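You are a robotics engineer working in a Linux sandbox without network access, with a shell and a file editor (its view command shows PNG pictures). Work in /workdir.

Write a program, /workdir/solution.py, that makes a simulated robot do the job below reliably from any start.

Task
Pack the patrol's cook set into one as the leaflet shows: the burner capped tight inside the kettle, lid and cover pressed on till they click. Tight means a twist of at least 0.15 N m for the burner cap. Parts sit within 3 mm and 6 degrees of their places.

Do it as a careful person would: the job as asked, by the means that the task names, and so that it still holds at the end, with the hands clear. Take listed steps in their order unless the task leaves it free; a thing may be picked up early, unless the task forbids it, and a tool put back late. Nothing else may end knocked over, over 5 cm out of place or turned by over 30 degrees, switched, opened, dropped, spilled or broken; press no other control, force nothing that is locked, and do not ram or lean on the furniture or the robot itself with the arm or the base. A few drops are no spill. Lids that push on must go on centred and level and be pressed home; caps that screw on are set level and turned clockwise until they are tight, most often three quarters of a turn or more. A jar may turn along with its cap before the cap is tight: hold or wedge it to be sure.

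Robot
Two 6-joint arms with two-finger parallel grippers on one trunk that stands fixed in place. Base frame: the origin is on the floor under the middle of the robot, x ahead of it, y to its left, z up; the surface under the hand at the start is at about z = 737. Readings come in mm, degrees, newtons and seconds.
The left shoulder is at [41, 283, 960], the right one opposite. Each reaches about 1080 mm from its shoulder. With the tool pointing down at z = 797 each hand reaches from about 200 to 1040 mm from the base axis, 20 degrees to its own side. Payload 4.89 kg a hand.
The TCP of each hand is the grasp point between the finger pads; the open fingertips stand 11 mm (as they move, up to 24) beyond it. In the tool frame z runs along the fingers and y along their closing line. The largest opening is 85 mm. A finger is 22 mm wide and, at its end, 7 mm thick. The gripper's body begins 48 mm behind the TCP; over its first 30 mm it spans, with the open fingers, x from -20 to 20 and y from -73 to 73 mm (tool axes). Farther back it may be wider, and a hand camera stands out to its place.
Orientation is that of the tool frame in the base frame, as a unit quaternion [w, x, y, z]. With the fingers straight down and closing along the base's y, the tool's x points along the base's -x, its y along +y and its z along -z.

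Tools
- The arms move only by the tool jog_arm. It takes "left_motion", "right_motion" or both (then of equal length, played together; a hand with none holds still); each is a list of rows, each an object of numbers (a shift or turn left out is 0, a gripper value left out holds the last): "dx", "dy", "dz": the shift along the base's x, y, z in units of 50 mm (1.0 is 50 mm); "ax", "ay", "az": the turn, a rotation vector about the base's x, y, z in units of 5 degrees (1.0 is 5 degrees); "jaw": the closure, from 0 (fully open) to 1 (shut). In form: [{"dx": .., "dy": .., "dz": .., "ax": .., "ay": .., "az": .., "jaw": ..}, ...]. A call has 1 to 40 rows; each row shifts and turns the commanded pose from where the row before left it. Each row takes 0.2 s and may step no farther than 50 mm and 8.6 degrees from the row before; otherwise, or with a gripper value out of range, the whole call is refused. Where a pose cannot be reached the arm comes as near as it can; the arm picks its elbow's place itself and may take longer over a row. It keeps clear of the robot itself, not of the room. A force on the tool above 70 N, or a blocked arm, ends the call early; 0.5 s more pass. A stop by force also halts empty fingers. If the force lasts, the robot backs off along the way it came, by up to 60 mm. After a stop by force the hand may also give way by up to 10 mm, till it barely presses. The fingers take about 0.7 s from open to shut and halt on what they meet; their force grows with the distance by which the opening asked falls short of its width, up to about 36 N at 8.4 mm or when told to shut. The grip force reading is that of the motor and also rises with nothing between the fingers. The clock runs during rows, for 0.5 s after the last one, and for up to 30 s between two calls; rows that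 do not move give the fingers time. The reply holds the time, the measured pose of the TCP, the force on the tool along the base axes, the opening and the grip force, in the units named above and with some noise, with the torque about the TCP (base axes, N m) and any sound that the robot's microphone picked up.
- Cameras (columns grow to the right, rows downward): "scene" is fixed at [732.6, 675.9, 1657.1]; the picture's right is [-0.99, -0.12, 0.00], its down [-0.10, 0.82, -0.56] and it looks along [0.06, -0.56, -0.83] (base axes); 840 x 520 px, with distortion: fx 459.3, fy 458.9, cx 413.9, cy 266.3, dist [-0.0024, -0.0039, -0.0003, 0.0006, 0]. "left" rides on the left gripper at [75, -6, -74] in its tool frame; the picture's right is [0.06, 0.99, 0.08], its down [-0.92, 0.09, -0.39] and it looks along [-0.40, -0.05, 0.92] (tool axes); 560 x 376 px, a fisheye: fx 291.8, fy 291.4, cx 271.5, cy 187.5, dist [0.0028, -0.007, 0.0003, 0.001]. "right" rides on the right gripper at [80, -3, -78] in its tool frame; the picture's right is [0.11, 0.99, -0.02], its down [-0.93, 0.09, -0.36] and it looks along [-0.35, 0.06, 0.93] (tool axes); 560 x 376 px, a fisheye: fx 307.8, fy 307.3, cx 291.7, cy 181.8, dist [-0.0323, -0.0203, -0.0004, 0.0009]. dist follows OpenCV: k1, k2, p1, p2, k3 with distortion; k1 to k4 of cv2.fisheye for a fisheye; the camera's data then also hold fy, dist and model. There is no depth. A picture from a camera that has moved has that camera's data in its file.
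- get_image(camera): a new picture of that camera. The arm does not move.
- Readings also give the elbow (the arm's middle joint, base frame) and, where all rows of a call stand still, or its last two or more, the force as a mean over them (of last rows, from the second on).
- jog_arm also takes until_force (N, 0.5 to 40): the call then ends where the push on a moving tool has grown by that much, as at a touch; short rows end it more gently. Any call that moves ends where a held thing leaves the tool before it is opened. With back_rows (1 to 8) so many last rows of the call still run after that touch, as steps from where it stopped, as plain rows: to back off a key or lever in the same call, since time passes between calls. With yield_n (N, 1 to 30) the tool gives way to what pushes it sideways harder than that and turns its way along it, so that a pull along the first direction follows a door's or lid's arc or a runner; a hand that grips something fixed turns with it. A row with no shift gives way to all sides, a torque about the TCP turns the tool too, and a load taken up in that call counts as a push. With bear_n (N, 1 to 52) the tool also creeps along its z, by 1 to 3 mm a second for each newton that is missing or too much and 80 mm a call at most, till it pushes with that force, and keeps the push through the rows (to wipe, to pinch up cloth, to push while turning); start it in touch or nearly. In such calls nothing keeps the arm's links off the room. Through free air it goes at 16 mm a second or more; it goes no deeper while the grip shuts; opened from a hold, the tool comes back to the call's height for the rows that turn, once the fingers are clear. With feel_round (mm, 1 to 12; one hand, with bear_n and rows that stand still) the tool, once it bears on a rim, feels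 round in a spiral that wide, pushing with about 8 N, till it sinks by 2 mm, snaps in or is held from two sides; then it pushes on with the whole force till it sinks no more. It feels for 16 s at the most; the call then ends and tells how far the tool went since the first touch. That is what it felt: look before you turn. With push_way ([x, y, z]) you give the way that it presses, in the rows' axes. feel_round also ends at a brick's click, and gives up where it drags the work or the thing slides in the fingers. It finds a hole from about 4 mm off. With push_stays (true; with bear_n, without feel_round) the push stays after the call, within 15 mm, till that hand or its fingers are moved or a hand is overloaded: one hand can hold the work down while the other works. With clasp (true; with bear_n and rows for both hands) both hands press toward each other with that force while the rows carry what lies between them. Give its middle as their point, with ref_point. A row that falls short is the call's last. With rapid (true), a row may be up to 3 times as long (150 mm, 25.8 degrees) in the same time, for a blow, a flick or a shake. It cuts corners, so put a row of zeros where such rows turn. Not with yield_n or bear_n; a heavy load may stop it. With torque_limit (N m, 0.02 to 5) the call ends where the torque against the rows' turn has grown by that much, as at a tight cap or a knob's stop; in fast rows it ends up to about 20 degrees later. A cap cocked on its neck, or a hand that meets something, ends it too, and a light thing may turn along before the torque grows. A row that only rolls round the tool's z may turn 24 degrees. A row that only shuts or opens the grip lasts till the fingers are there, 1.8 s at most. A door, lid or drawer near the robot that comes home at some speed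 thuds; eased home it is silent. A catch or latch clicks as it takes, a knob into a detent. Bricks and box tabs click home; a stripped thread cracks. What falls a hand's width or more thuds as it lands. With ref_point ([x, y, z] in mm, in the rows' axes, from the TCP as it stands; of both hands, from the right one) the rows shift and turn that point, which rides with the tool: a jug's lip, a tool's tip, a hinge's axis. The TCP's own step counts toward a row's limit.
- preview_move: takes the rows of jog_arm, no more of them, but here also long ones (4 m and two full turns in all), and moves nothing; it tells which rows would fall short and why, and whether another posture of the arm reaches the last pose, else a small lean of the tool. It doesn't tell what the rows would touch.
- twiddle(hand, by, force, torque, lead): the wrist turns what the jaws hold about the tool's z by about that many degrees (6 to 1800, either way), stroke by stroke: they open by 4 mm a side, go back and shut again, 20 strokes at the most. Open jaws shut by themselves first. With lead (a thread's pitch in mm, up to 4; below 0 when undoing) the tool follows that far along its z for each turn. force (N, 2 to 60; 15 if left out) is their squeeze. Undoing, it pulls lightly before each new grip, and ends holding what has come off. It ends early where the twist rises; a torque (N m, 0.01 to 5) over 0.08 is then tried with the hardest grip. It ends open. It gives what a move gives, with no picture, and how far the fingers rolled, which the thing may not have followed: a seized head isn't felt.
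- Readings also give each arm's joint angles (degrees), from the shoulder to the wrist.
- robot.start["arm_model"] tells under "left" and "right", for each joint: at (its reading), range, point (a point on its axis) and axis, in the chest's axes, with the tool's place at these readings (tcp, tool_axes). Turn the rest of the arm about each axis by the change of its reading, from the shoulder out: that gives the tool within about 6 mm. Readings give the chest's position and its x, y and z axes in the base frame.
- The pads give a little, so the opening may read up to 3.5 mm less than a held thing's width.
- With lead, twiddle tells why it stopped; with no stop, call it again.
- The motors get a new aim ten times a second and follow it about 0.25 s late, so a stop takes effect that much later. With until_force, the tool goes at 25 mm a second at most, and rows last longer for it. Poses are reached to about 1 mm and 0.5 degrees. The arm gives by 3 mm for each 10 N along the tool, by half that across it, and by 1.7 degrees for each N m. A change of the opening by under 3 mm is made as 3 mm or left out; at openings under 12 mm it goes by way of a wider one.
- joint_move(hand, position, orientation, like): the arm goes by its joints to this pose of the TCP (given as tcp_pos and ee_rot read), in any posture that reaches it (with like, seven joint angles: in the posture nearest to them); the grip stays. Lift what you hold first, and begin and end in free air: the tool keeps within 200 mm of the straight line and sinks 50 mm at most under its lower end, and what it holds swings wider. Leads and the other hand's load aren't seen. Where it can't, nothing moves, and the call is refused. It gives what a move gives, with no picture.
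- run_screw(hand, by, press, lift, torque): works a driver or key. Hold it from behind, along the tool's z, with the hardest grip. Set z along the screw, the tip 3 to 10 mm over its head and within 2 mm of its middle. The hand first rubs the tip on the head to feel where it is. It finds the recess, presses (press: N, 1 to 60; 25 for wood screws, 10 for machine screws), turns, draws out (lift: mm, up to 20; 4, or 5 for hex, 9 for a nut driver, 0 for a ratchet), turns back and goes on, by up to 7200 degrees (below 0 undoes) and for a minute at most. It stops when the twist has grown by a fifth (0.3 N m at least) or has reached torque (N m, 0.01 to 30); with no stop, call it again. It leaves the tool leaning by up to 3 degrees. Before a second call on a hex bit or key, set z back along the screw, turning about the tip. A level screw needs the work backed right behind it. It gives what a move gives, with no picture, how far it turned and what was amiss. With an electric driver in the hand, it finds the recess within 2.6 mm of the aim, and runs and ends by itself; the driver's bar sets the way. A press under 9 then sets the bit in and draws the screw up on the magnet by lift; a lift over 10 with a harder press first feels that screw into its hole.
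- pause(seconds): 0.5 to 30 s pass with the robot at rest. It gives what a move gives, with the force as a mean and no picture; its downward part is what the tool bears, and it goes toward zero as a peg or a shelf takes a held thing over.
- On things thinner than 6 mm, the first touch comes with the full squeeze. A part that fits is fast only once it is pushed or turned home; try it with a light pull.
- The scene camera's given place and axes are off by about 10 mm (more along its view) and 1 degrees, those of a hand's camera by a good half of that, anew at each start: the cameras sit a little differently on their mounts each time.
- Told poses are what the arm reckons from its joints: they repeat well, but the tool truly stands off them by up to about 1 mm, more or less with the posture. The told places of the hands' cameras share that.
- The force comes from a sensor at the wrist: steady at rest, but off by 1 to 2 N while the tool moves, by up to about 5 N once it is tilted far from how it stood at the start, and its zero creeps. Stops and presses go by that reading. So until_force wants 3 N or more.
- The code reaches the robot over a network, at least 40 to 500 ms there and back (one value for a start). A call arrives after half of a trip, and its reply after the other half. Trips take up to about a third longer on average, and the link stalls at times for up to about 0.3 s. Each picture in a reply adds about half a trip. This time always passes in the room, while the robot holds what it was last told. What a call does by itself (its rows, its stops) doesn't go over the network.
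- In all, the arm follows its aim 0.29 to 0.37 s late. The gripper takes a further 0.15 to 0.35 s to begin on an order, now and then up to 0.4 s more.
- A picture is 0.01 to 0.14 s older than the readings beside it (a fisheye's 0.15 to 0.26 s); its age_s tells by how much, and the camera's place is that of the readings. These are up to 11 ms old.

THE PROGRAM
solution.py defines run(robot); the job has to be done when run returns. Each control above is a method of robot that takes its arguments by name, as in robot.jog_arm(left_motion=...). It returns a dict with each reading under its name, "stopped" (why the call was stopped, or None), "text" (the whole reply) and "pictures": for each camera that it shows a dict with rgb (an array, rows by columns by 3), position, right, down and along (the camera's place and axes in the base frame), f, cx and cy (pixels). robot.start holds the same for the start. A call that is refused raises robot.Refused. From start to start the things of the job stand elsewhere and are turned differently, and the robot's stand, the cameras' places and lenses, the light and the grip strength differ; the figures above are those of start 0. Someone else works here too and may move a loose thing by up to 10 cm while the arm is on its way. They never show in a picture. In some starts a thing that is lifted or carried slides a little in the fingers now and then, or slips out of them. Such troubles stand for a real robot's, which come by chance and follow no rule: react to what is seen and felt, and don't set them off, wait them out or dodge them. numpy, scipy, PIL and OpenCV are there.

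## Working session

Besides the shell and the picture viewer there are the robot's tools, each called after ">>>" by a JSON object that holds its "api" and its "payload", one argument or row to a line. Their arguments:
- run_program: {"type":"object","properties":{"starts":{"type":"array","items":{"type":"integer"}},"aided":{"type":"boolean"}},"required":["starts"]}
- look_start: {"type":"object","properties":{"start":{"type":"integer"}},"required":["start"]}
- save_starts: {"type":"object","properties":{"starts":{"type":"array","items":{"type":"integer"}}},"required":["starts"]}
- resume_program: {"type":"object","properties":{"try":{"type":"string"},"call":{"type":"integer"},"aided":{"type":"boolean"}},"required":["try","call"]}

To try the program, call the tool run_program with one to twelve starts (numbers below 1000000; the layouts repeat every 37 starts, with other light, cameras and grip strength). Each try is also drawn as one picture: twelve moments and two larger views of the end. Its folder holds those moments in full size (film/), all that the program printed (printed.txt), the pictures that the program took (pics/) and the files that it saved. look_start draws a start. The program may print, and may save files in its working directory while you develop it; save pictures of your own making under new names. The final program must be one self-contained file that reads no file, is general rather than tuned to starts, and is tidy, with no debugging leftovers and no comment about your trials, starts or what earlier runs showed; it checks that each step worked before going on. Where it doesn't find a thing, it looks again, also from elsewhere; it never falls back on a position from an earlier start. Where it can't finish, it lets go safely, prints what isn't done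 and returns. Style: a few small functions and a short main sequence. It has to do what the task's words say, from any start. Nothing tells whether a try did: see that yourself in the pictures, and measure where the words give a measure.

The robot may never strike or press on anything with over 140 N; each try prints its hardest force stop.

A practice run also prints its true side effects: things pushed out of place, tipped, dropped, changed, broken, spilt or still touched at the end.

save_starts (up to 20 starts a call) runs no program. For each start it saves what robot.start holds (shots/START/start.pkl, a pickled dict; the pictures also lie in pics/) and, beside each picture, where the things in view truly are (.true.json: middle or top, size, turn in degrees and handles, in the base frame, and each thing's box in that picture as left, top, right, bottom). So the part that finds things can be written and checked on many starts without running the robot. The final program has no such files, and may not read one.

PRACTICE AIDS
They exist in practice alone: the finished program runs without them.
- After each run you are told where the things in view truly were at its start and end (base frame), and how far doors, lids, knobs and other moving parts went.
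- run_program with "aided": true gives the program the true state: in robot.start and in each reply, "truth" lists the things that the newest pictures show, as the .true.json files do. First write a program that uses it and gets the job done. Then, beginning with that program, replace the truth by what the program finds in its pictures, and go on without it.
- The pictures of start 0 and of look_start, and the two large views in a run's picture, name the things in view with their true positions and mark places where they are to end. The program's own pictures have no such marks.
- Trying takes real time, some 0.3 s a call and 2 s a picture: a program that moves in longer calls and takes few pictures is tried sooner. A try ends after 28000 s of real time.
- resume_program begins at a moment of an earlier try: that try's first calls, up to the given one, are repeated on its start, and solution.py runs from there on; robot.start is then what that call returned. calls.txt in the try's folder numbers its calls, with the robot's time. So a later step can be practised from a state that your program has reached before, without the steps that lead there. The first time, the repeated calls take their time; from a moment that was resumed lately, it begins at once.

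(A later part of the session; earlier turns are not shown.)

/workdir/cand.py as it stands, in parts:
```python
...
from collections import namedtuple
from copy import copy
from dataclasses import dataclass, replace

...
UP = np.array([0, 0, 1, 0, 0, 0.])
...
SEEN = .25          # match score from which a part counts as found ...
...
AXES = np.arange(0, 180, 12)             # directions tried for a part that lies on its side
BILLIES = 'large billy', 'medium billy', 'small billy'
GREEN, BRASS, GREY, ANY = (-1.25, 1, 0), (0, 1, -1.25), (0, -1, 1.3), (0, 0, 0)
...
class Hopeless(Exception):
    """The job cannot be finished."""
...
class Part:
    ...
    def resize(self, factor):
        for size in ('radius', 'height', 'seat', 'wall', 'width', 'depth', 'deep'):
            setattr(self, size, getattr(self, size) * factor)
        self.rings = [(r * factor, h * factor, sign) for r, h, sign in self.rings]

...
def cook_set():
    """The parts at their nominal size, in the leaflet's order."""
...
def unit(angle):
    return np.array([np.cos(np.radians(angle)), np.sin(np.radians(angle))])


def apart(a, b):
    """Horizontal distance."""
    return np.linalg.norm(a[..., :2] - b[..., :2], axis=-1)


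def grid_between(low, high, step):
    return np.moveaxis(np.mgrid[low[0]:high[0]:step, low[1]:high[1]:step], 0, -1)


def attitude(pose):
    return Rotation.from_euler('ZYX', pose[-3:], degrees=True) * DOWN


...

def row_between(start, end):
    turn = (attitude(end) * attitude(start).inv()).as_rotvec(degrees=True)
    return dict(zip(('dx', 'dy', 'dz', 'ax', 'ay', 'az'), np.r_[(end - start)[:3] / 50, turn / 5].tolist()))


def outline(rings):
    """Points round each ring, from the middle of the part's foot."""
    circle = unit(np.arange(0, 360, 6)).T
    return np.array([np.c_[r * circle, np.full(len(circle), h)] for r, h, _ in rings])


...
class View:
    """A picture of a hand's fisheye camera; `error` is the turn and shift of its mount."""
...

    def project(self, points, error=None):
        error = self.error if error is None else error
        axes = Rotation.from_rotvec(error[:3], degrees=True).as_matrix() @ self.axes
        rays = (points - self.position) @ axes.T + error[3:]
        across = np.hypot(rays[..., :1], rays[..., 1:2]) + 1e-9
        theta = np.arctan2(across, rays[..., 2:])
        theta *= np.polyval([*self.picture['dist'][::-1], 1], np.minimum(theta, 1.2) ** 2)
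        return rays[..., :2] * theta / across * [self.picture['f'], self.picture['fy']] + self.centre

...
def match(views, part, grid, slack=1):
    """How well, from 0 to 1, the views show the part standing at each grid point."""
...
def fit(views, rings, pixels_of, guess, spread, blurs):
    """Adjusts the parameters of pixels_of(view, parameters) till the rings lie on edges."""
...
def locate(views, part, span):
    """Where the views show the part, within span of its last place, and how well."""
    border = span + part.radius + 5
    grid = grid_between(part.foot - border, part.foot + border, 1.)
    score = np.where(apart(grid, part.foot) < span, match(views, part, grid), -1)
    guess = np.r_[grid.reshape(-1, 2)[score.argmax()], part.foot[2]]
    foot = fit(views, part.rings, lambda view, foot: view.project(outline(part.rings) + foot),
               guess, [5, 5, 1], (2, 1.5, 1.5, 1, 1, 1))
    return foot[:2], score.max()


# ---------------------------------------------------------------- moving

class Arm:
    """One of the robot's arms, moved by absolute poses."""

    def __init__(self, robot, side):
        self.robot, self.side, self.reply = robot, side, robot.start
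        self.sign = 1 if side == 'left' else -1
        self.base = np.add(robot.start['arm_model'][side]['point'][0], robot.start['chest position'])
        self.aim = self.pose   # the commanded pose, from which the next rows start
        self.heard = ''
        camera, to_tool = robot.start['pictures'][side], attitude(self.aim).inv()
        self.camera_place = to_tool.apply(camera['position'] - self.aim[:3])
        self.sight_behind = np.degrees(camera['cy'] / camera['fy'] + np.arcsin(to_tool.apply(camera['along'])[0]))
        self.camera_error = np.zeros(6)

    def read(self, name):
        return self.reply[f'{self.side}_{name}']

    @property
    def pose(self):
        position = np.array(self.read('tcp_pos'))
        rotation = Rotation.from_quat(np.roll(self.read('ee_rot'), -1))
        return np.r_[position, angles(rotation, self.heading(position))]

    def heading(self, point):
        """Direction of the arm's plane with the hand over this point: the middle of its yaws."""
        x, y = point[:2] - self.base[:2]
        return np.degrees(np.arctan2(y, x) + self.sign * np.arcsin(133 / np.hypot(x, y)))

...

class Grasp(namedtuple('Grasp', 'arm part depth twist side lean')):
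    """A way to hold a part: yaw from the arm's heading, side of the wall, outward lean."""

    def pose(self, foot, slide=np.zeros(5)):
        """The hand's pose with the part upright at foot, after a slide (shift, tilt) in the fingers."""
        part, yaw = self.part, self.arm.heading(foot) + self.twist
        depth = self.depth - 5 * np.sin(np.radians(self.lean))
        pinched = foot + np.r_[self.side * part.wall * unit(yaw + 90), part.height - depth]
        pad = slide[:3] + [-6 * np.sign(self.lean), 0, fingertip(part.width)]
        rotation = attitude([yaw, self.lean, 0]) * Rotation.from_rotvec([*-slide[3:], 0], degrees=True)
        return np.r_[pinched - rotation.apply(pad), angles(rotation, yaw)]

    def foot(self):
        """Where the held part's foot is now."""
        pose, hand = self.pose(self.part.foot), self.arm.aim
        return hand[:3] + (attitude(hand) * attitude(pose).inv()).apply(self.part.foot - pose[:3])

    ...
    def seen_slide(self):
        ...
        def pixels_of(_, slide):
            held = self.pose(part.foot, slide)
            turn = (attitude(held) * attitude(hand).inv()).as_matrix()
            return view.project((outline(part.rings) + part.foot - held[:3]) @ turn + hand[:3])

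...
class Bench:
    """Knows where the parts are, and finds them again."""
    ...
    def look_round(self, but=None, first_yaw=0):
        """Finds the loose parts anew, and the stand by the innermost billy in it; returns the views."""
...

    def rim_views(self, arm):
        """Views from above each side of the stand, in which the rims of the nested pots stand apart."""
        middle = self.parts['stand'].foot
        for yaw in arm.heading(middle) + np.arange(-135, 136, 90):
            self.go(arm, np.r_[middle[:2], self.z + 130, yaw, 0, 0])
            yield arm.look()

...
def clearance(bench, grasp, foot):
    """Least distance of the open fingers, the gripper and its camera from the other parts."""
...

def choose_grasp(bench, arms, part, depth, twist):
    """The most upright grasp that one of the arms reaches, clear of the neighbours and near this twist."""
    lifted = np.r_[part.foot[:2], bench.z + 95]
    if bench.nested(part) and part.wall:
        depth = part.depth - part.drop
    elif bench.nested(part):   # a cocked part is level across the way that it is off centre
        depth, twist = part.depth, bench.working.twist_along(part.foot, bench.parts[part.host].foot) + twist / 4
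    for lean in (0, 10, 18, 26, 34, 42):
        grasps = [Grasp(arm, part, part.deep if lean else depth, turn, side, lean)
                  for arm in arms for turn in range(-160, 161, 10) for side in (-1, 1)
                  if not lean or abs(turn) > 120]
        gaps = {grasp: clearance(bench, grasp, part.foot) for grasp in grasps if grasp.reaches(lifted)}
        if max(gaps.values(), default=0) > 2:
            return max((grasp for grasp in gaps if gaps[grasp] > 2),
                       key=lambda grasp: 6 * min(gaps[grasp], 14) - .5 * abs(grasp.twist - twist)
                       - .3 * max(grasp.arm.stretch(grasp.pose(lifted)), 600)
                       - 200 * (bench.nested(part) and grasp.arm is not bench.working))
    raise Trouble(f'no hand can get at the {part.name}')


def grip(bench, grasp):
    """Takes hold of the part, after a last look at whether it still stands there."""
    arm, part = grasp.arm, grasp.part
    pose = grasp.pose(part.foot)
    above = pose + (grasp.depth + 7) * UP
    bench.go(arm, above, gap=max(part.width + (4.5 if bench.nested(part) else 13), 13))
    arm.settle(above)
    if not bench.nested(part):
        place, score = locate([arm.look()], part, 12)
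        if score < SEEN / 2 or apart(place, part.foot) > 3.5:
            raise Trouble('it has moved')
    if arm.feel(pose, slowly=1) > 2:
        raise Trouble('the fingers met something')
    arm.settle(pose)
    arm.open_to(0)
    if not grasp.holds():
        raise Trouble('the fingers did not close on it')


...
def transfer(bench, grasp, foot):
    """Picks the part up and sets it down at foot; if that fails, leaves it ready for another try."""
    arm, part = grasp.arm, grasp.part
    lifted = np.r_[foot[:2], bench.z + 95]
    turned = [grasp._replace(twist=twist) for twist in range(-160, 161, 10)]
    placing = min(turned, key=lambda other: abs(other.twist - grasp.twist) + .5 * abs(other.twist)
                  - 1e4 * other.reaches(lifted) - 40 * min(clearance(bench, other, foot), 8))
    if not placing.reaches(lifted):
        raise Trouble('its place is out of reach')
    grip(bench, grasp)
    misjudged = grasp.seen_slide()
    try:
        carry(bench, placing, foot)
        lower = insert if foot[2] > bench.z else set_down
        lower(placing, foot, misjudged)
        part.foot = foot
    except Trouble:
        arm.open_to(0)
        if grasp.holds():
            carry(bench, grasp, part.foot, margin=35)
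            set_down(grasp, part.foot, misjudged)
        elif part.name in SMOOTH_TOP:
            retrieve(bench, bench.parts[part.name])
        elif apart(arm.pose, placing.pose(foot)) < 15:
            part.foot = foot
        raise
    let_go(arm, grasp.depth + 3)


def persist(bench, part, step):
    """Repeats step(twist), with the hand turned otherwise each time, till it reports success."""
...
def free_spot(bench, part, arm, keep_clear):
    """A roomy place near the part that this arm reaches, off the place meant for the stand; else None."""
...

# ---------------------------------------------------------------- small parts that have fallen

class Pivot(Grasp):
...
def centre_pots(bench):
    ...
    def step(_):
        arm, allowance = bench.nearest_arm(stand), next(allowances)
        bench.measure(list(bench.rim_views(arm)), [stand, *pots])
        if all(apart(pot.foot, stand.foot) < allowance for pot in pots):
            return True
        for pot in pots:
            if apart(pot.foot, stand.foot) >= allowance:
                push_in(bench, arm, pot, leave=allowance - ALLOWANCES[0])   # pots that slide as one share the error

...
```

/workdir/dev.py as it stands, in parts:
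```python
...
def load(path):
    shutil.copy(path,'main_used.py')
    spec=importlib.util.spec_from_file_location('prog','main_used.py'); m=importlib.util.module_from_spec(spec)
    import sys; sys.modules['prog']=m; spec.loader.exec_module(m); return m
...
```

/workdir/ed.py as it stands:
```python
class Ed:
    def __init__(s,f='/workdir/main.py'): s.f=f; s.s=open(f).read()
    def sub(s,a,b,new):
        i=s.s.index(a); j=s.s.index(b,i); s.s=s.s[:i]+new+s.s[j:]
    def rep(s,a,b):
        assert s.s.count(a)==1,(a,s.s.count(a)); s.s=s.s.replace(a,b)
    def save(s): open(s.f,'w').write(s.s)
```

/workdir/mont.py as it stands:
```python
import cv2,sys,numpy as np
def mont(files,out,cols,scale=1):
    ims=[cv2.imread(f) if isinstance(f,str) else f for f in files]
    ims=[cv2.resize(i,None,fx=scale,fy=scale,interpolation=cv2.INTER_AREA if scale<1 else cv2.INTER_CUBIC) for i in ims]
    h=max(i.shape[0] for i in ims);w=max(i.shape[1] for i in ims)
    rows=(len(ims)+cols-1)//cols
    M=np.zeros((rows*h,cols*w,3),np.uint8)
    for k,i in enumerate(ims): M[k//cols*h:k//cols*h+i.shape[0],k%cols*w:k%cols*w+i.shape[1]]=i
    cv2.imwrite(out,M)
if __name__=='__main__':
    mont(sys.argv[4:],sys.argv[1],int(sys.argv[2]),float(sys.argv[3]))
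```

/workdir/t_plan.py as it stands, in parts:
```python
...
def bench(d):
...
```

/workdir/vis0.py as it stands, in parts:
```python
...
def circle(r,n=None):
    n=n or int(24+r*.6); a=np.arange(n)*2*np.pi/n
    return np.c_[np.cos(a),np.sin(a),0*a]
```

View /workdir/v/falls.png

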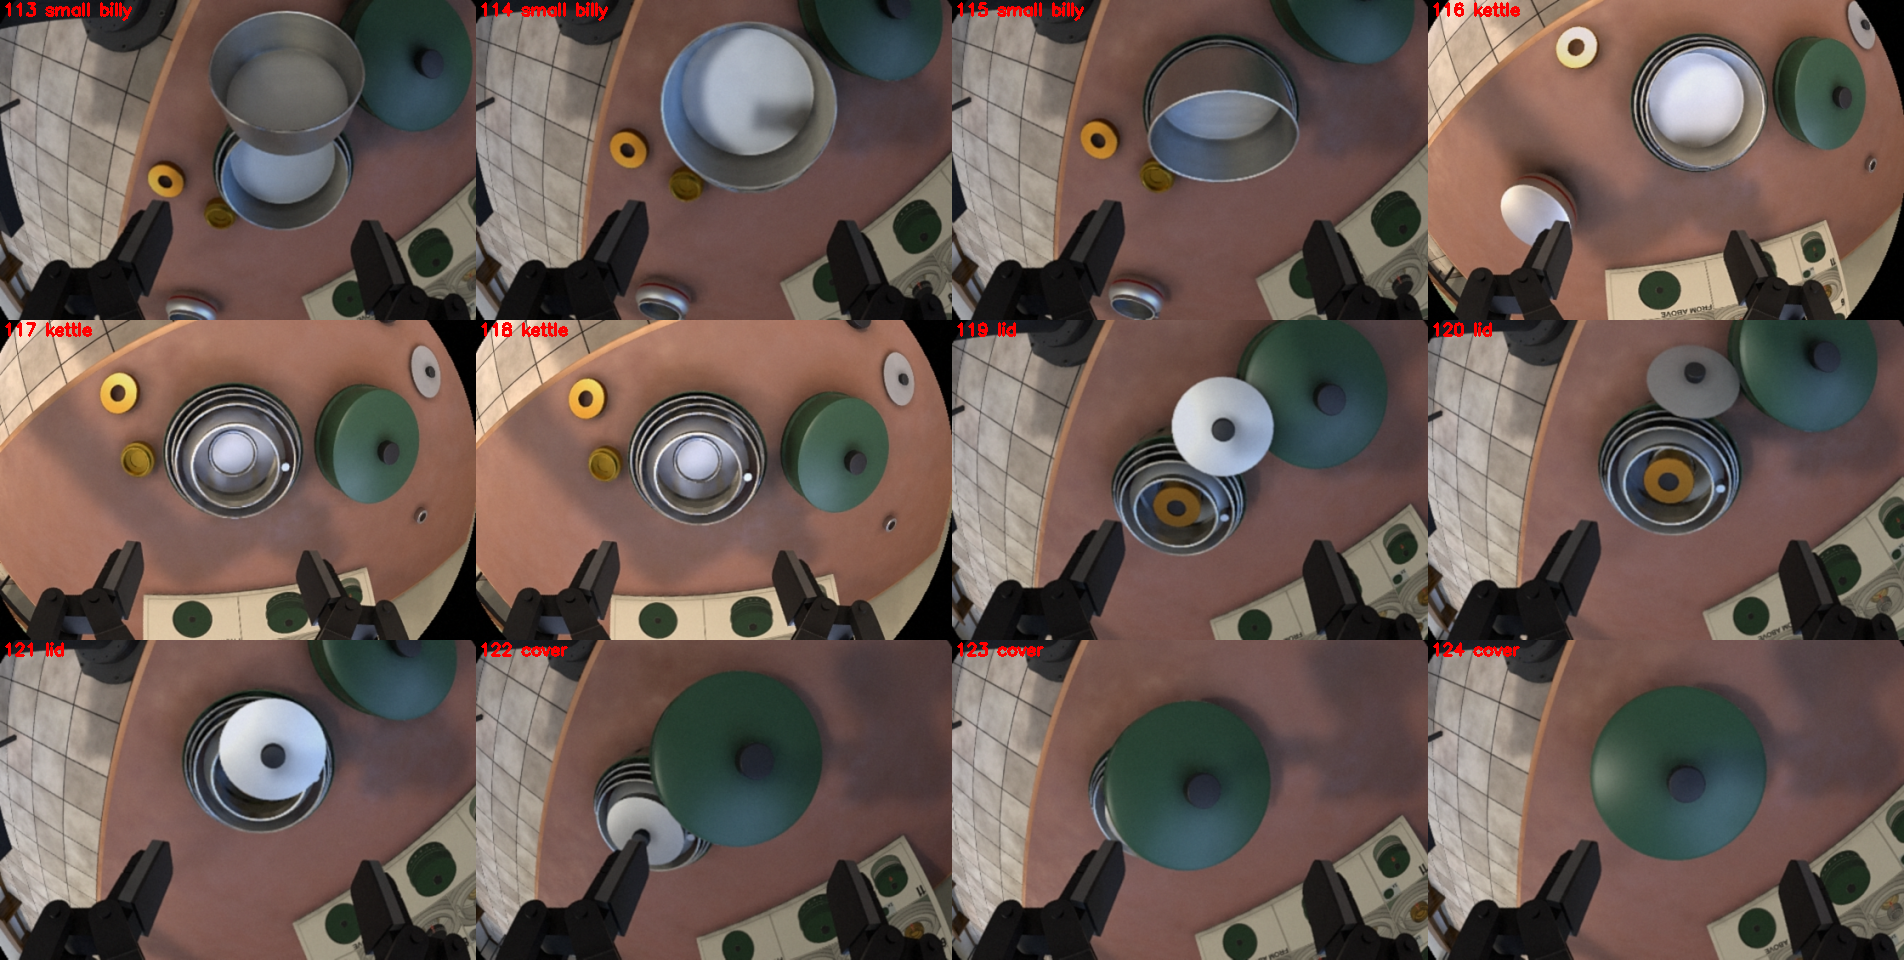

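```bash
cd /workdir && python - <<'E'
from ed import Ed
e=Ed('cand.py')
e.rep('''def row_between(start, end):''','''def tilt_by(degrees):
    """The rotation by these two angles about x and y."""
    return Rotation.from_rotvec([*degrees, 0], degrees=True)


def row_between(start, end):''')
e.rep("Rotation.from_rotvec([*-slide[3:], 0], degrees=True)","tilt_by(-slide[3:])")
e.rep('''    def project(self, points, error=None):''','''    def seen_from(self, lie):
        """The same view in the frame of a thing that lies like this (its foot and its tilt)."""
        view, back = copy(self), tilt_by(-lie[3:])
        view.position, view.axes = back.apply(self.position - lie[:3]), back.apply(self.axes)
        return view

    def project(self, points, error=None):''')
e.rep('''    return foot[:2], score.max()

''','''    return foot[:2], score.max()


def locate_tilted(views, part, near):
    """How the part lies (its foot and its tilt) if its top is near this point, and how well the views show that."""
    def best_in_plane(lie, span, step):
        grid = grid_between([-span - part.radius] * 2, [span + part.radius] * 2, step)
        score = match([view.seen_from(lie) for view in views], shape, grid)
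        return lie + np.r_[tilt_by(lie[3:]).apply([*grid.reshape(-1, 2)[score.argmax()], 0]), 0, 0], score.max()

    def refined(lie):
        lie = fit(views, part.rims, lambda view, lie: view.seen_from(lie).project(outline(part.rims)),
                  lie, [6] * 5, (5, 4, 3, 2, 2, 1.5, 1, 1))
        return lie, best_in_plane(lie, 6, 1.)[1]

    shape = replace(part, rings=part.rims, foot=np.zeros(3), tint=ANY)
    planes = [np.r_[near + tilt_by(tilt).apply([0, 0, height - part.height]), tilt] for height in range(-70, 51, 8)
              for tilt in grid_between((-48, -48), (49, 49), 12).reshape(-1, 2) if np.hypot(*tilt) < 55]
    rough = sorted((best_in_plane(plane, 110, 4.) for plane in planes), key=lambda found: -found[1])
    return max((refined(lie) for lie, _ in rough[:12]), key=lambda found: found[1])

''')
e.save()
E
cat > t_tilt.py <<'E'
import pickle,glob,sys,time,numpy as np,cand as m
np.set_printoptions(precision=1,suppress=True)
for f in sorted(glob.glob('runs/1[12]*/fall.pkl'))[int(sys.argv[1])::2]:
    D=pickle.load(open(f,'rb')); p={q.name:q for q in m.cook_set()}[D['part']]; p.resize(D['scale']); t=D['truth'][p.name]
    V=[m.View(*v) for v in D['views']]; t0=time.time()
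    lie,s=m.locate_tilted(V,p,np.r_[D['near'][:2],D['z']+90])
    mid=lie[:3]+m.tilt_by(lie[3:]).apply([0,0,p.height/2])
    print(f[5:8],p.name,'err',mid-t['centre'],'tilt',lie[3:],f'{np.hypot(*lie[3:]):.1f} true',t['tilt'],f'foot z {lie[2]-D["z"]:.1f} score {s:.2f} {time.time()-t0:.0f}s',flush=True)
E
export OMP_NUM_THREADS=1 OPENBLAS_NUM_THREADS=1; python t_tilt.py 0 & python t_tilt.py 1; wait
```

```text
114 small billy err [-1.6 -0.6 -0.4] tilt [ 1.9 -2.6] 3.2 true 0 foot z 60.6 score 0.38 33s
113 small billy err [  40.4 -112.9  -25.7] tilt [13.1 -2.1] 13.2 true 46 foot z 8.0 score 0.27 34s
116 kettle err [  2.7 275.9 -25.6] tilt [-11.2   2.1] 11.4 true 180 foot z -26.1 score 0.26 29s
115 small billy err [-1.  -0.3 -2. ] tilt [25.9 10.7] 28.0 true 30 foot z 42.3 score 0.38 33s
118 kettle err [-0.3 -0.4  1.5] tilt [0.6 0.3] 0.7 true 0 foot z 15.4 score 0.80 28s
117 kettle err [ 0.2 -1.   1.7] tilt [ 0. -0.] 0.0 true 0 foot z 15.6 score 0.80 28s
120 lid err [  13.2 -112.    16.9] tilt [-16.9  12.9] 21.3 true 43 foot z 41.9 score 0.69 22s
119 lid err [ 0.7 -0.1 -0.1] tilt [-7.1 -2.3] 7.4 true 8 foot z 58.2 score 0.89 23s
121 lid err [0.6 0.4 0.3] tilt [0.  0.1] 0.1 true 0 foot z 72.5 score 0.88 23s
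122 cover err [ 0.1 -0.7  1.1] tilt [-23.3  10.7] 25.6 true 26 foot z 36.3 score 0.57 33s
123 cover err [-0.3 -0.5  0.3] tilt [-26.4  13.9] 29.9 true 30 foot z 41.7 score 0.60 31s
124 cover err [ 0.2 -0.5  0.2] tilt [-14.7   7.2] 16.4 true 16 foot z 42.2 score 0.65 30s
```

```bash
cd /workdir && python - <<'E'
from ed import Ed
e=Ed('cand.py')
s=open('cand.py').read()
a=s.index('def locate_tilted'); b=s.index('# ---------------------------------------------------------------- moving')
s=s[:a]+'''def locate_tilted(views, part, near, tilt):
    """How the part lies (its foot and tilt) if it is tilted about so with its top near this point; and the score."""
    def best_in_plane(lie, span, step):
        grid = grid_between([-span - part.radius] * 2, [span + part.radius] * 2, step)
        score = match([view.seen_from(lie) for view in views], replace(part, rings=part.rims, foot=np.zeros(3)), grid)
        return lie + np.r_[tilt_by(lie[3:]).apply([*grid.reshape(-1, 2)[score.argmax()], 0]), 0, 0], score.max()

    planes = [np.r_[near + tilt_by(tilt).apply([0, 0, height - part.height]), tilt] for height in range(-70, 61, 8)]
    guess, _ = max((best_in_plane(plane, 90, 3.) for plane in planes), key=lambda found: found[1])
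    lie = fit(views, part.rims, lambda view, lie: view.seen_from(lie).project(outline(part.rims)),
              guess, [6] * 5, (5, 4, 3, 3, 2, 2, 2, 1.5, 1.5, 1, 1))
    return lie, best_in_plane(lie, 5, 1.)[1]


'''+s[b:]
open('cand.py','w').write(s)
E
cat > t_tilt.py <<'E'
import pickle,glob,sys,time,numpy as np,cand as m
np.set_printoptions(precision=1,suppress=True)
for f in sorted(glob.glob('runs/1[12]*/fall.pkl'))[int(sys.argv[1])::2]:
    if len(sys.argv)>2 and f[5:8] not in sys.argv[2:]: continue
    D=pickle.load(open(f,'rb')); p={q.name:q for q in m.cook_set()}[D['part']]; p.resize(D['scale']); t=D['truth'][p.name]
    V=[m.View(*v) for v in D['views']]; t0=time.time()
    A=[m.locate_tilted(V,p,np.r_[D['near'][:2],D['z']+90],t) for t in m.grid_between((-48,-48),(49,49),16).reshape(-1,2) if np.hypot(*t)<55]
    last=[]; out=''
    for lie,s in sorted(A,key=lambda a:-a[1]):
        if any(abs(l-lie).max()<4 for l in last) or len(last)>2: continue
        last.append(lie); mid=lie[:3]+m.tilt_by(lie[3:]).apply([0,0,p.height/2]); n=sum(abs(l-lie).max()<4 for l,_ in A)
        out+=f"{f[5:8]} {p.name} err {mid-t['centre']} tilt {np.hypot(*lie[3:]):.1f} true {t['tilt']} foot z {lie[2]-D['z']:.1f} score {s:.2f} hits {n} {time.time()-t0:.0f}s\n"
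    print(out,flush=True)
E
export OMP_NUM_THREADS=1 OPENBLAS_NUM_THREADS=1; python t_tilt.py 0 113 114 115 116 117 120 122 119 & python t_tilt.py 1 113 114 115 116 117 120 122 119; wait
```

```text
114 small billy err [-1.3 -0.1 -1.6] tilt 0.6 true 0 foot z 59.3 score 0.38 hits 3 30s
114 small billy err [ 1.   0.8 -1.8] tilt 4.4 true 0 foot z 59.2 score 0.34 hits 1 30s
114 small billy err [  8.    3.1 -58.6] tilt 16.6 true 0 foot z 3.5 score 0.27 hits 1 30s

113 small billy err [  35.8 -102.   -21.3] tilt 8.5 true 46 foot z 11.9 score 0.30 hits 1 33s
113 small billy err [  38.5 -102.5  -23.1] tilt 3.8 true 46 foot z 9.9 score 0.28 hits 1 33s
113 small billy err [  47.3 -105.1  -20.5] tilt 18.1 true 46 foot z 13.8 score 0.27 hits 1 33s

116 kettle err [  9.  269.1  37.3] tilt 32.4 true 180 foot z 40.7 score 0.31 hits 1 24s
116 kettle err [  2.6 276.6 -23.2] tilt 24.8 true 180 foot z -21.6 score 0.30 hits 1 24s
116 kettle err [  1.2 258.9  51.1] tilt 45.3 true 180 foot z 58.7 score 0.29 hits 1 24s

115 small billy err [ 0.4 -1.6 -1.4] tilt 30.0 true 30 foot z 43.4 score 0.38 hits 3 31s
115 small billy err [-5.3  2.4 -7.5] tilt 13.4 true 30 foot z 34.1 score 0.27 hits 1 31s
115 small billy err [-1.3  5.2 -4.4] tilt 13.9 true 30 foot z 37.4 score 0.26 hits 1 31s

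120 lid err [  12.6 -112.8   17.7] tilt 29.7 true 43 foot z 43.3 score 0.68 hits 1 20s
120 lid err [  15.2 -112.5   16.7] tilt 20.5 true 43 foot z 41.6 score 0.67 hits 1 20s
120 lid err [  15.3 -110.8   15.3] tilt 8.5 true 43 foot z 39.7 score 0.67 hits 1 20s

117 kettle err [ 0.2 -1.   1.7] tilt 0.0 true 0 foot z 15.6 score 0.80 hits 8 27s
117 kettle err [-0.1  2.8  2.1] tilt 13.6 true 0 foot z 16.9 score 0.51 hits 1 27s
117 kettle err [-4.5 -1.4  1.9] tilt 14.2 true 0 foot z 16.7 score 0.51 hits 1 27s

122 cover err [-0.3 -1.   1.3] tilt 25.0 true 26 foot z 36.3 score 0.58 hits 4 34s
122 cover err [-2.   7.3 -1.9] tilt 17.1 true 26 foot z 31.3 score 0.27 hits 1 34s
122 cover err [ -4.4 -18.2  -1.4] tilt 30.1 true 26 foot z 35.1 score 0.27 hits 1 34s

119 lid err [ 0.7 -0.1 -0.1] tilt 7.5 true 8 foot z 58.2 score 0.89 hits 6 20s
119 lid err [  -6.  -111.9  -16.5] tilt 30.5 true 8 foot z 43.2 score 0.70 hits 1 20s
119 lid err [  -8.2 -112.1  -16. ] tilt 38.5 true 8 foot z 44.5 score 0.68 hits 1 20s
```

```bash
cd /workdir && cat > t_tilt2.py <<'E'
import pickle,glob,sys,time,numpy as np,cand as m,cv2
from dataclasses import replace
from mont import mont
np.set_printoptions(precision=2,suppress=True); ims=[]
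for r in ('113','120'):
    D=pickle.load(open(f'runs/{r}_start224/fall.pkl','rb')); p={q.name:q for q in m.cook_set()}[D['part']]; p.resize(D['scale']); t=D['truth'][p.name]
    V=[m.View(*v) for v in D['views']]; d=np.subtract(t['centre'][:2],D['truth']['stand']['centre'][:2]); d/=np.hypot(*d)
    tilt=np.array([-d[1],d[0]])*t['tilt']; lie=np.r_[t['centre']-m.tilt_by(tilt).apply([0,0,p.height/2]),tilt]
    l2=m.fit(V,p.rims,lambda view,lie: view.seen_from(lie).project(m.outline(p.rims)),lie,[6]*5,(5,4,3,3,2,2,2,1.5,1.5,1,1))
    print(r,lie,l2,'top-near in its frame',m.tilt_by(-l2[3:]).apply(l2[:3]-np.r_[D['near'][:2],D['z']+90])+[0,0,p.height])
    for step in (1.,2.,3.):
      for rings in (p.rims,[(a,b,0) for a,b,_ in p.rims],p.rings):
        g=m.grid_between([-80]*2,[80]*2,step); q=replace(p,rings=rings,foot=np.zeros(3))
        print('   ',step,np.array([m.match([v.seen_from(l2)],q,g).max() for v in V]),m.match([v.seen_from(l2) for v in V],q,g).max().round(2))
    for v in V:
        im=cv2.cvtColor(np.uint8(v.picture['rgb']),cv2.COLOR_RGB2BGR)
        for x,y in v.seen_from(l2).project(m.outline(p.rims)).reshape(-1,2)[::3]: cv2.circle(im,(int(round(x)),int(round(y))),1,(0,0,255),-1)
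        ims.append(im)
mont(ims,'v/falls.png',4,.85)
E
python t_tilt2.py
```

```text
113 [666.39 -58.63 778.75 -43.05 -16.2 ] [670.52 -56.76 777.6  -40.55 -19.98] top-near in its frame [ 2.72 50.35 32.55]
    1.0 [0.39 0.61 0.46 0.26] 0.28
    1.0 [0.6  0.65 0.58 0.43] 0.45
    1.0 [0.31 0.51 0.33 0.24] 0.25
    2.0 [0.42 0.46 0.44 0.29] 0.29
    2.0 [0.66 0.6  0.58 0.53] 0.54
    2.0 [0.36 0.43 0.34 0.3 ] 0.29
    3.0 [0.38 0.34 0.36 0.28] 0.29
    3.0 [0.63 0.54 0.53 0.53] 0.54
    3.0 [0.33 0.36 0.31 0.29] 0.3
120 [684.87 -37.32 764.09 -42.7   -5.05] [686.12 -38.67 764.08 -40.53  -8.22] top-near in its frame [-25.9   73.19   5.54]
    1.0 [0.5  0.63 0.55 0.43] 0.6
    1.0 [0.54 0.67 0.56 0.42] 0.62
    1.0 [0.5  0.63 0.55 0.43] 0.6
    2.0 [0.55 0.67 0.59 0.51] 0.66
    2.0 [0.55 0.68 0.6  0.5 ] 0.67
    2.0 [0.55 0.67 0.59 0.51] 0.66
    3.0 [0.55 0.7  0.58 0.53] 0.66
    3.0 [0.54 0.68 0.58 0.51] 0.65
    3.0 [0.55 0.7  0.58 0.53] 0.66
```

View /workdir/v/falls.png

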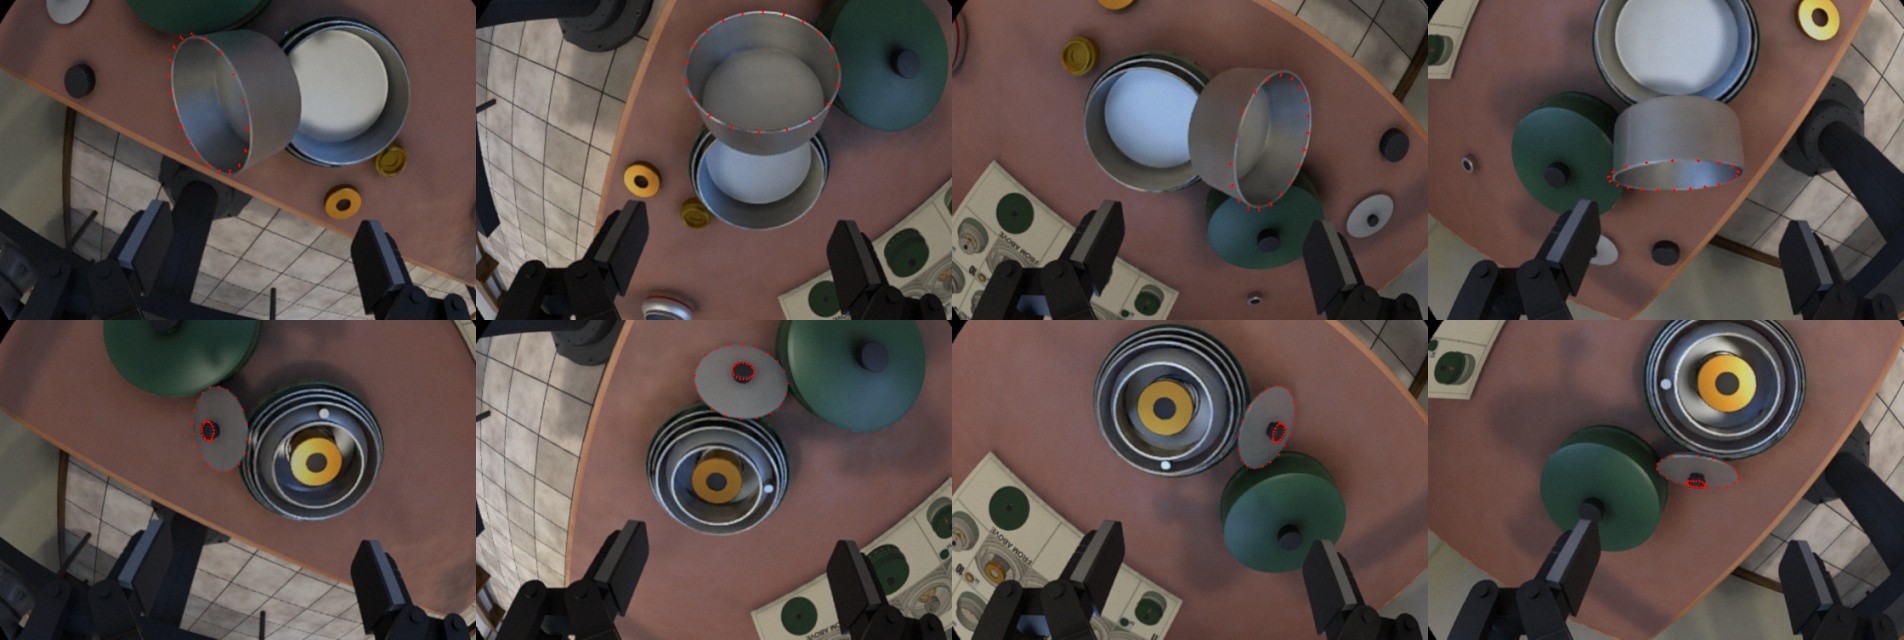

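```bash
cd /workdir && python - <<'E'
from ed import Ed
s=open('cand.py').read()
a=s.index('def locate_tilted'); b=s.index('# ---------------------------------------------------------------- moving')
open('cand.py','w').write(s[:a]+s[b:])
e=Ed('cand.py')
e.rep('''class Grasp(namedtuple('Grasp', 'arm part depth twist side lean')):
    """A way to hold a part: yaw from the arm's heading, side of the wall, outward lean."""''','''class Grasp(namedtuple('Grasp', 'arm part depth twist side lean tilt', defaults=[LEVEL])):
    """A way to hold a part: yaw from the arm's heading, side of the wall, outward lean, tilt of the part."""''')
e.rep('''BILLIES = 'large''','''LEVEL = 0, 0                             # a tilt, as angles about x and y
BILLIES = 'large''')
e.rep('''with the part upright at foot, after a slide''','''with the part at foot, after a slide''')
e.rep("        part, yaw = self.part, self.arm.heading(foot) + self.twist\n","        part, yaw, tilt = self.part, self.arm.heading(foot) + self.twist, tilt_by(self.tilt)\n")
e.rep("pinched = foot + np.r_[self.side * part.wall * unit(yaw + 90), part.height - depth]","pinched = foot + tilt.apply([*self.side * part.wall * unit(yaw + 90), part.height - depth])")
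e.rep("rotation = attitude([yaw, self.lean, 0]) * tilt_by","rotation = tilt * attitude([yaw, self.lean, 0]) * tilt_by")
e.rep("held = self.pose(part.foot, slide)","held = self._replace(tilt=LEVEL).pose(part.foot, slide)")
e.rep('''    """The rotation by these two angles about x and y."""
''','')
e.rep('''    def rim_views(self, arm):
        """Views from above each side of the stand, in which the rims of the nested pots stand apart."""
        middle = self.parts['stand'].foot
''','''    def views_over(self, arm, middle, height):
        """Views from above each side of a place, in which the rims of nested pots stand apart."""
''')
e.rep("np.r_[middle[:2], self.z + 130, yaw, 0, 0]","np.r_[middle[:2], self.z + height, yaw, 0, 0]")
e.rep("list(bench.rim_views(arm))","list(bench.views_over(arm, stand.foot, 130))")
e.rep("def choose_grasp(bench, arms, part, depth, twist):","def choose_grasp(bench, arms, part, depth, twist, tilt=LEVEL):")
e.rep("part.deep if lean else depth, turn, side, lean)","part.deep if lean else depth, turn, side, lean, tilt)")
e.rep("    above = pose + (grasp.depth + 7) * UP\n","    above = grasp._replace(depth=-7).pose(part.foot)\n")
e.rep("turned = [grasp._replace(twist=twist) for","turned = [grasp._replace(twist=twist, tilt=LEVEL) for")
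e.rep('''        elif apart(arm.pose, placing.pose(foot)) < 15:
            part.foot = foot
''','''        else:
            recover(bench, bench.parts[part.name], placing.foot(), foot)
''')
e.rep('''# ---------------------------------------------------------------- small parts that have fallen
''','''# ---------------------------------------------------------------- large parts that have fallen

def locate_tilted(bench, views, part, near, tilt):
    """How the part lies (its foot and its tilt) if it is near here and tilted about so; and the score of that."""
    def best_in_plane(lie, span, step):
        grid = grid_between([-span - part.radius] * 2, [span + part.radius] * 2, step)
        feet = lie[:3] + grid.reshape(-1, 2) @ tilt_by(lie[3:]).as_matrix().T[:2]
        sunk = (apart(feet, stand.foot) < stand.radius / 2) & (feet[:, 2] < bench.z + part.seat + 2 * part.drop - 6)
        score = match([view.seen_from(lie) for view in views], shape, grid).ravel() * ~sunk
        return np.r_[feet[score.argmax()], lie[3:]], score.max()

    stand, shape = bench.parts['stand'], replace(part, rings=part.rims, foot=np.zeros(3))
    planes = [np.r_[near[:2], bench.z + height, tilt] for height in range(-20, 130, 8)]
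    guess, _ = max((best_in_plane(plane, 100, 3.) for plane in planes), key=lambda found: found[1])
    lie = fit(views, part.rims, lambda view, lie: view.seen_from(lie).project(outline(part.rims)),
              guess, [15] * 5, (6, 5, 4, 4, 3, 3, 3, 2, 2, 2, 1.5, 1.5, 1, 1))
    return lie, best_in_plane(lie, 5, 1.)[1]


def recover(bench, part, near, place):
    """Looks for a part that slipped near here on its way to a place; takes it off another that it has landed on."""
    def step(twist):
        with suppress(Hopeless):
            return bench.look_round()
        views = list(bench.views_over(arm, near, 230))
        part.foot = place.copy()
        if locate(views, part, 8)[1] > 1.5 * SEEN:
            return True
        tilts = [tilt for tilt in grid_between((-48, -48), (49, 49), 12).reshape(-1, 2) if np.hypot(*tilt) < 55]
        lie, score = max((locate_tilted(bench, views, part, near, tilt) for tilt in tilts), key=lambda found: found[1])
        if score < 1.3 * SEEN:
            raise Hopeless(f'the {part.name} was not found right side up after its fall')
        part.foot = lie[:3]
        if (spot := free_spot(bench, part, arm, place)) is None:
            raise Hopeless(f'there is no room to set the {part.name} down')
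        perched = replace(part, depth=part.deep, drop=0)
        transfer(bench, choose_grasp(bench, [arm], perched, part.deep, twist, tuple(lie[3:])), spot)

    arm = bench.working
    persist(bench, part, step)


# ---------------------------------------------------------------- small parts that have fallen
''')
e.rep("from copy import copy\n","from contextlib import suppress\nfrom copy import copy\n")
e.save()
E
cat > t_tilt.py <<'E'
import pickle,glob,sys,time,numpy as np,cand as m
np.set_printoptions(precision=1,suppress=True)
class Rb: start=pickle.load(open('shots/0/start.pkl','rb'))
for f in sorted(glob.glob('runs/1[12]*/fall.pkl'))[int(sys.argv[1])::2]:
    if len(sys.argv)>2 and f[5:8] not in sys.argv[2:]: continue
    D=pickle.load(open(f,'rb')); b=m.Bench(Rb); b.z=D['z']; T=D['truth']
    for q in b.parts.values(): q.resize(D['scale']); q.foot=np.r_[T[q.name]['centre'][:2],max(T[q.name]['foot_top_z'][0],b.z)]
    p=b.parts[D['part']]; t=T[p.name]; V=[m.View(*v) for v in D['views']]; t0=time.time()
    p.foot=np.r_[b.parts[p.host].foot[:2],b.z+p.seat]; out=f'seated score {m.locate(V,p,8)[1]:.2f}\n'
    A=[m.locate_tilted(b,V,p,D['near'],t) for t in m.grid_between((-48,-48),(49,49),12).reshape(-1,2) if np.hypot(*t)<55]
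    last=[]
    for lie,s in sorted(A,key=lambda a:-a[1]):
        if any(abs(l-lie).max()<8 for l in last) or len(last)>1: continue
        last.append(lie); mid=lie[:3]+m.tilt_by(lie[3:]).apply([0,0,p.height/2]); n=sum(abs(l-lie).max()<4 for l,_ in A)
        out+=f"{f[5:8]} {p.name} err {mid-t['centre']} tilt {np.hypot(*lie[3:]):.1f} true {t['tilt']} foot z {lie[2]-D['z']:.1f} score {s:.2f} hits {n} {time.time()-t0:.0f}s\n"
    p.foot=last[0][:3]
    for a in b.arms:
        try: g=m.choose_grasp(b,[a],m.replace(p,depth=p.deep,drop=0),p.deep,0,tuple(last[0][3:])); out+=f'   {a.side} {g[2:6]} {g.pose(p.foot)} gap {m.clearance(b,g,p.foot):.0f}\n'
        except m.Trouble as e: out+=f'   {a.side} {e}\n'
    print(out,flush=True)
E
export OMP_NUM_THREADS=1 OPENBLAS_NUM_THREADS=1; python t_tilt.py 0 113 114 115 116 117 120 121 124 & python t_tilt.py 1 113 114 115 116 117 120 121 124; wait; awk 'length>120{print FILENAME": "FNR": "length}' cand.py
```

```text
seated score 0.29
113 small billy err [ 2.4  0.8 -1.3] tilt 45.0 true 46 foot z 40.1 score 0.29 hits 2 62s
113 small billy err [  45.7 -104.6  -17.6] tilt 21.8 true 46 foot z 17.4 score 0.19 hits 1 62s
   left (15.655309488923235, 0, -1, 0) [616.  -59.9 849.2 -18.4 -35.1 -30.1] gap 33
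   right (15.655309488923235, 0, -1, 0) [662.8 -56.8 867.2  21.9  -4.6 -44.8] gap 40

seated score 0.14
114 small billy err [-1.1 -0.8 -1.3] tilt 1.4 true 0 foot z 59.6 score 0.39 hits 7 65s
114 small billy err [ -0.8 -12.7 -18.4] tilt 21.5 true 0 foot z 44.5 score 0.28 hits 1 65s
   left (15.655309488923235, 0, 1, 0) [710.6 -50.2 864.  -30.7  -0.5   1.3] gap 31
   right (15.655309488923235, 0, -1, 0) [ 696.3 -162.7  862.1   16.1   -1.3    0.5] gap 41

seated score 0.13
116 kettle err [  9.5 270.2  36.4] tilt 30.5 true 180 foot z 39.3 score 0.31 hits 1 57s
116 kettle err [  7.3 277.3  31. ] tilt 24.7 true 180 foot z 32.5 score 0.30 hits 1 57s
   left (8.80611158751932, 130, 1, 18) [ 692.3 -137.   863.2  107.7   18.5   32.1] gap 51
   right (8.80611158751932, 0, -1, 0) [ 738.8 -177.5  839.5   12.4   30.5   -0.5] gap 55

seated score 0.18
115 small billy err [-0.6 -1.7 -1.9] tilt 29.5 true 30 foot z 42.7 score 0.39 hits 6 61s
115 small billy err [-2.3  5.6 -8. ] tilt 10.1 true 30 foot z 33.4 score 0.29 hits 1 61s
   left (15.655309488923235, 130, 1, 18) [ 645.4 -165.9  848.8   98.9  -10.3    8.4] gap 62
   right (15.655309488923235, 0, -1, 0) [ 716.7 -208.   807.5   15.4    5.5   29. ] gap 43

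seated score 0.41
120 lid err [ 0.7 -1.7  0.2] tilt 41.3 true 43 foot z 27.1 score 0.59 hits 4 45s
120 lid err [ 0.9  1.6 -4.2] tilt 8.9 true 43 foot z 20.2 score 0.50 hits 4 45s
   left (10.763025273634724, 40, -1, 0) [681.6 -16.5 789.7  13.1   1.4 -41.3] gap 8
   right (10.763025273634724, -10, -1, 0) [681.6 -16.5 789.7  11.1  -0.4 -41.3] gap 9

seated score 0.81
117 kettle err [ 0.2 -1.   1.6] tilt 0.1 true 0 foot z 15.5 score 0.80 hits 26 60s
117 kettle err [-1.3 -3.3  3.4] tilt 12.7 true 0 foot z 18.0 score 0.55 hits 1 60s
   left (8.80611158751932, 0, 1, 0) [ 725.7 -105.9  825.6  -32.3    0.     0.1] gap 40
   right (8.80611158751932, 0, -1, 0) [ 711.6 -186.   825.4   12.4   -0.1    0.1] gap 52

seated score 0.25
121 lid err [0.6 0.4 0.3] tilt 0.1 true 0 foot z 72.5 score 0.88 hits 38 49s
121 lid err [ 0.3 -1.4 -0.1] tilt 11.7 true 0 foot z 72.4 score 0.69 hits 2 49s
   left (10.763025273634724, -60, -1, 0) [ 701.5 -107.6  843.7  -90.2    0.     0.1] gap 11
   right (10.763025273634724, -60, -1, 0) [ 701.5 -107.6  843.7  -44.8   -0.     0.1] gap 11

seated score 0.14
124 cover err [ 0.2 -0.5  0.1] tilt 16.4 true 16 foot z 42.1 score 0.65 hits 15 73s
124 cover err [-0.2  4.2  0.7] tilt 10.7 true 16 foot z 41.9 score 0.42 hits 1 73s
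   left (18.590680018096343, -80, -1, 0) [ 711.3 -111.1  853.3 -111.4  -16.4   -1.3] gap 99
   right (18.590680018096343, -80, -1, 0) [ 711.3 -111.1  853.3  -65.4  -10.6  -12.6] gap 99
```

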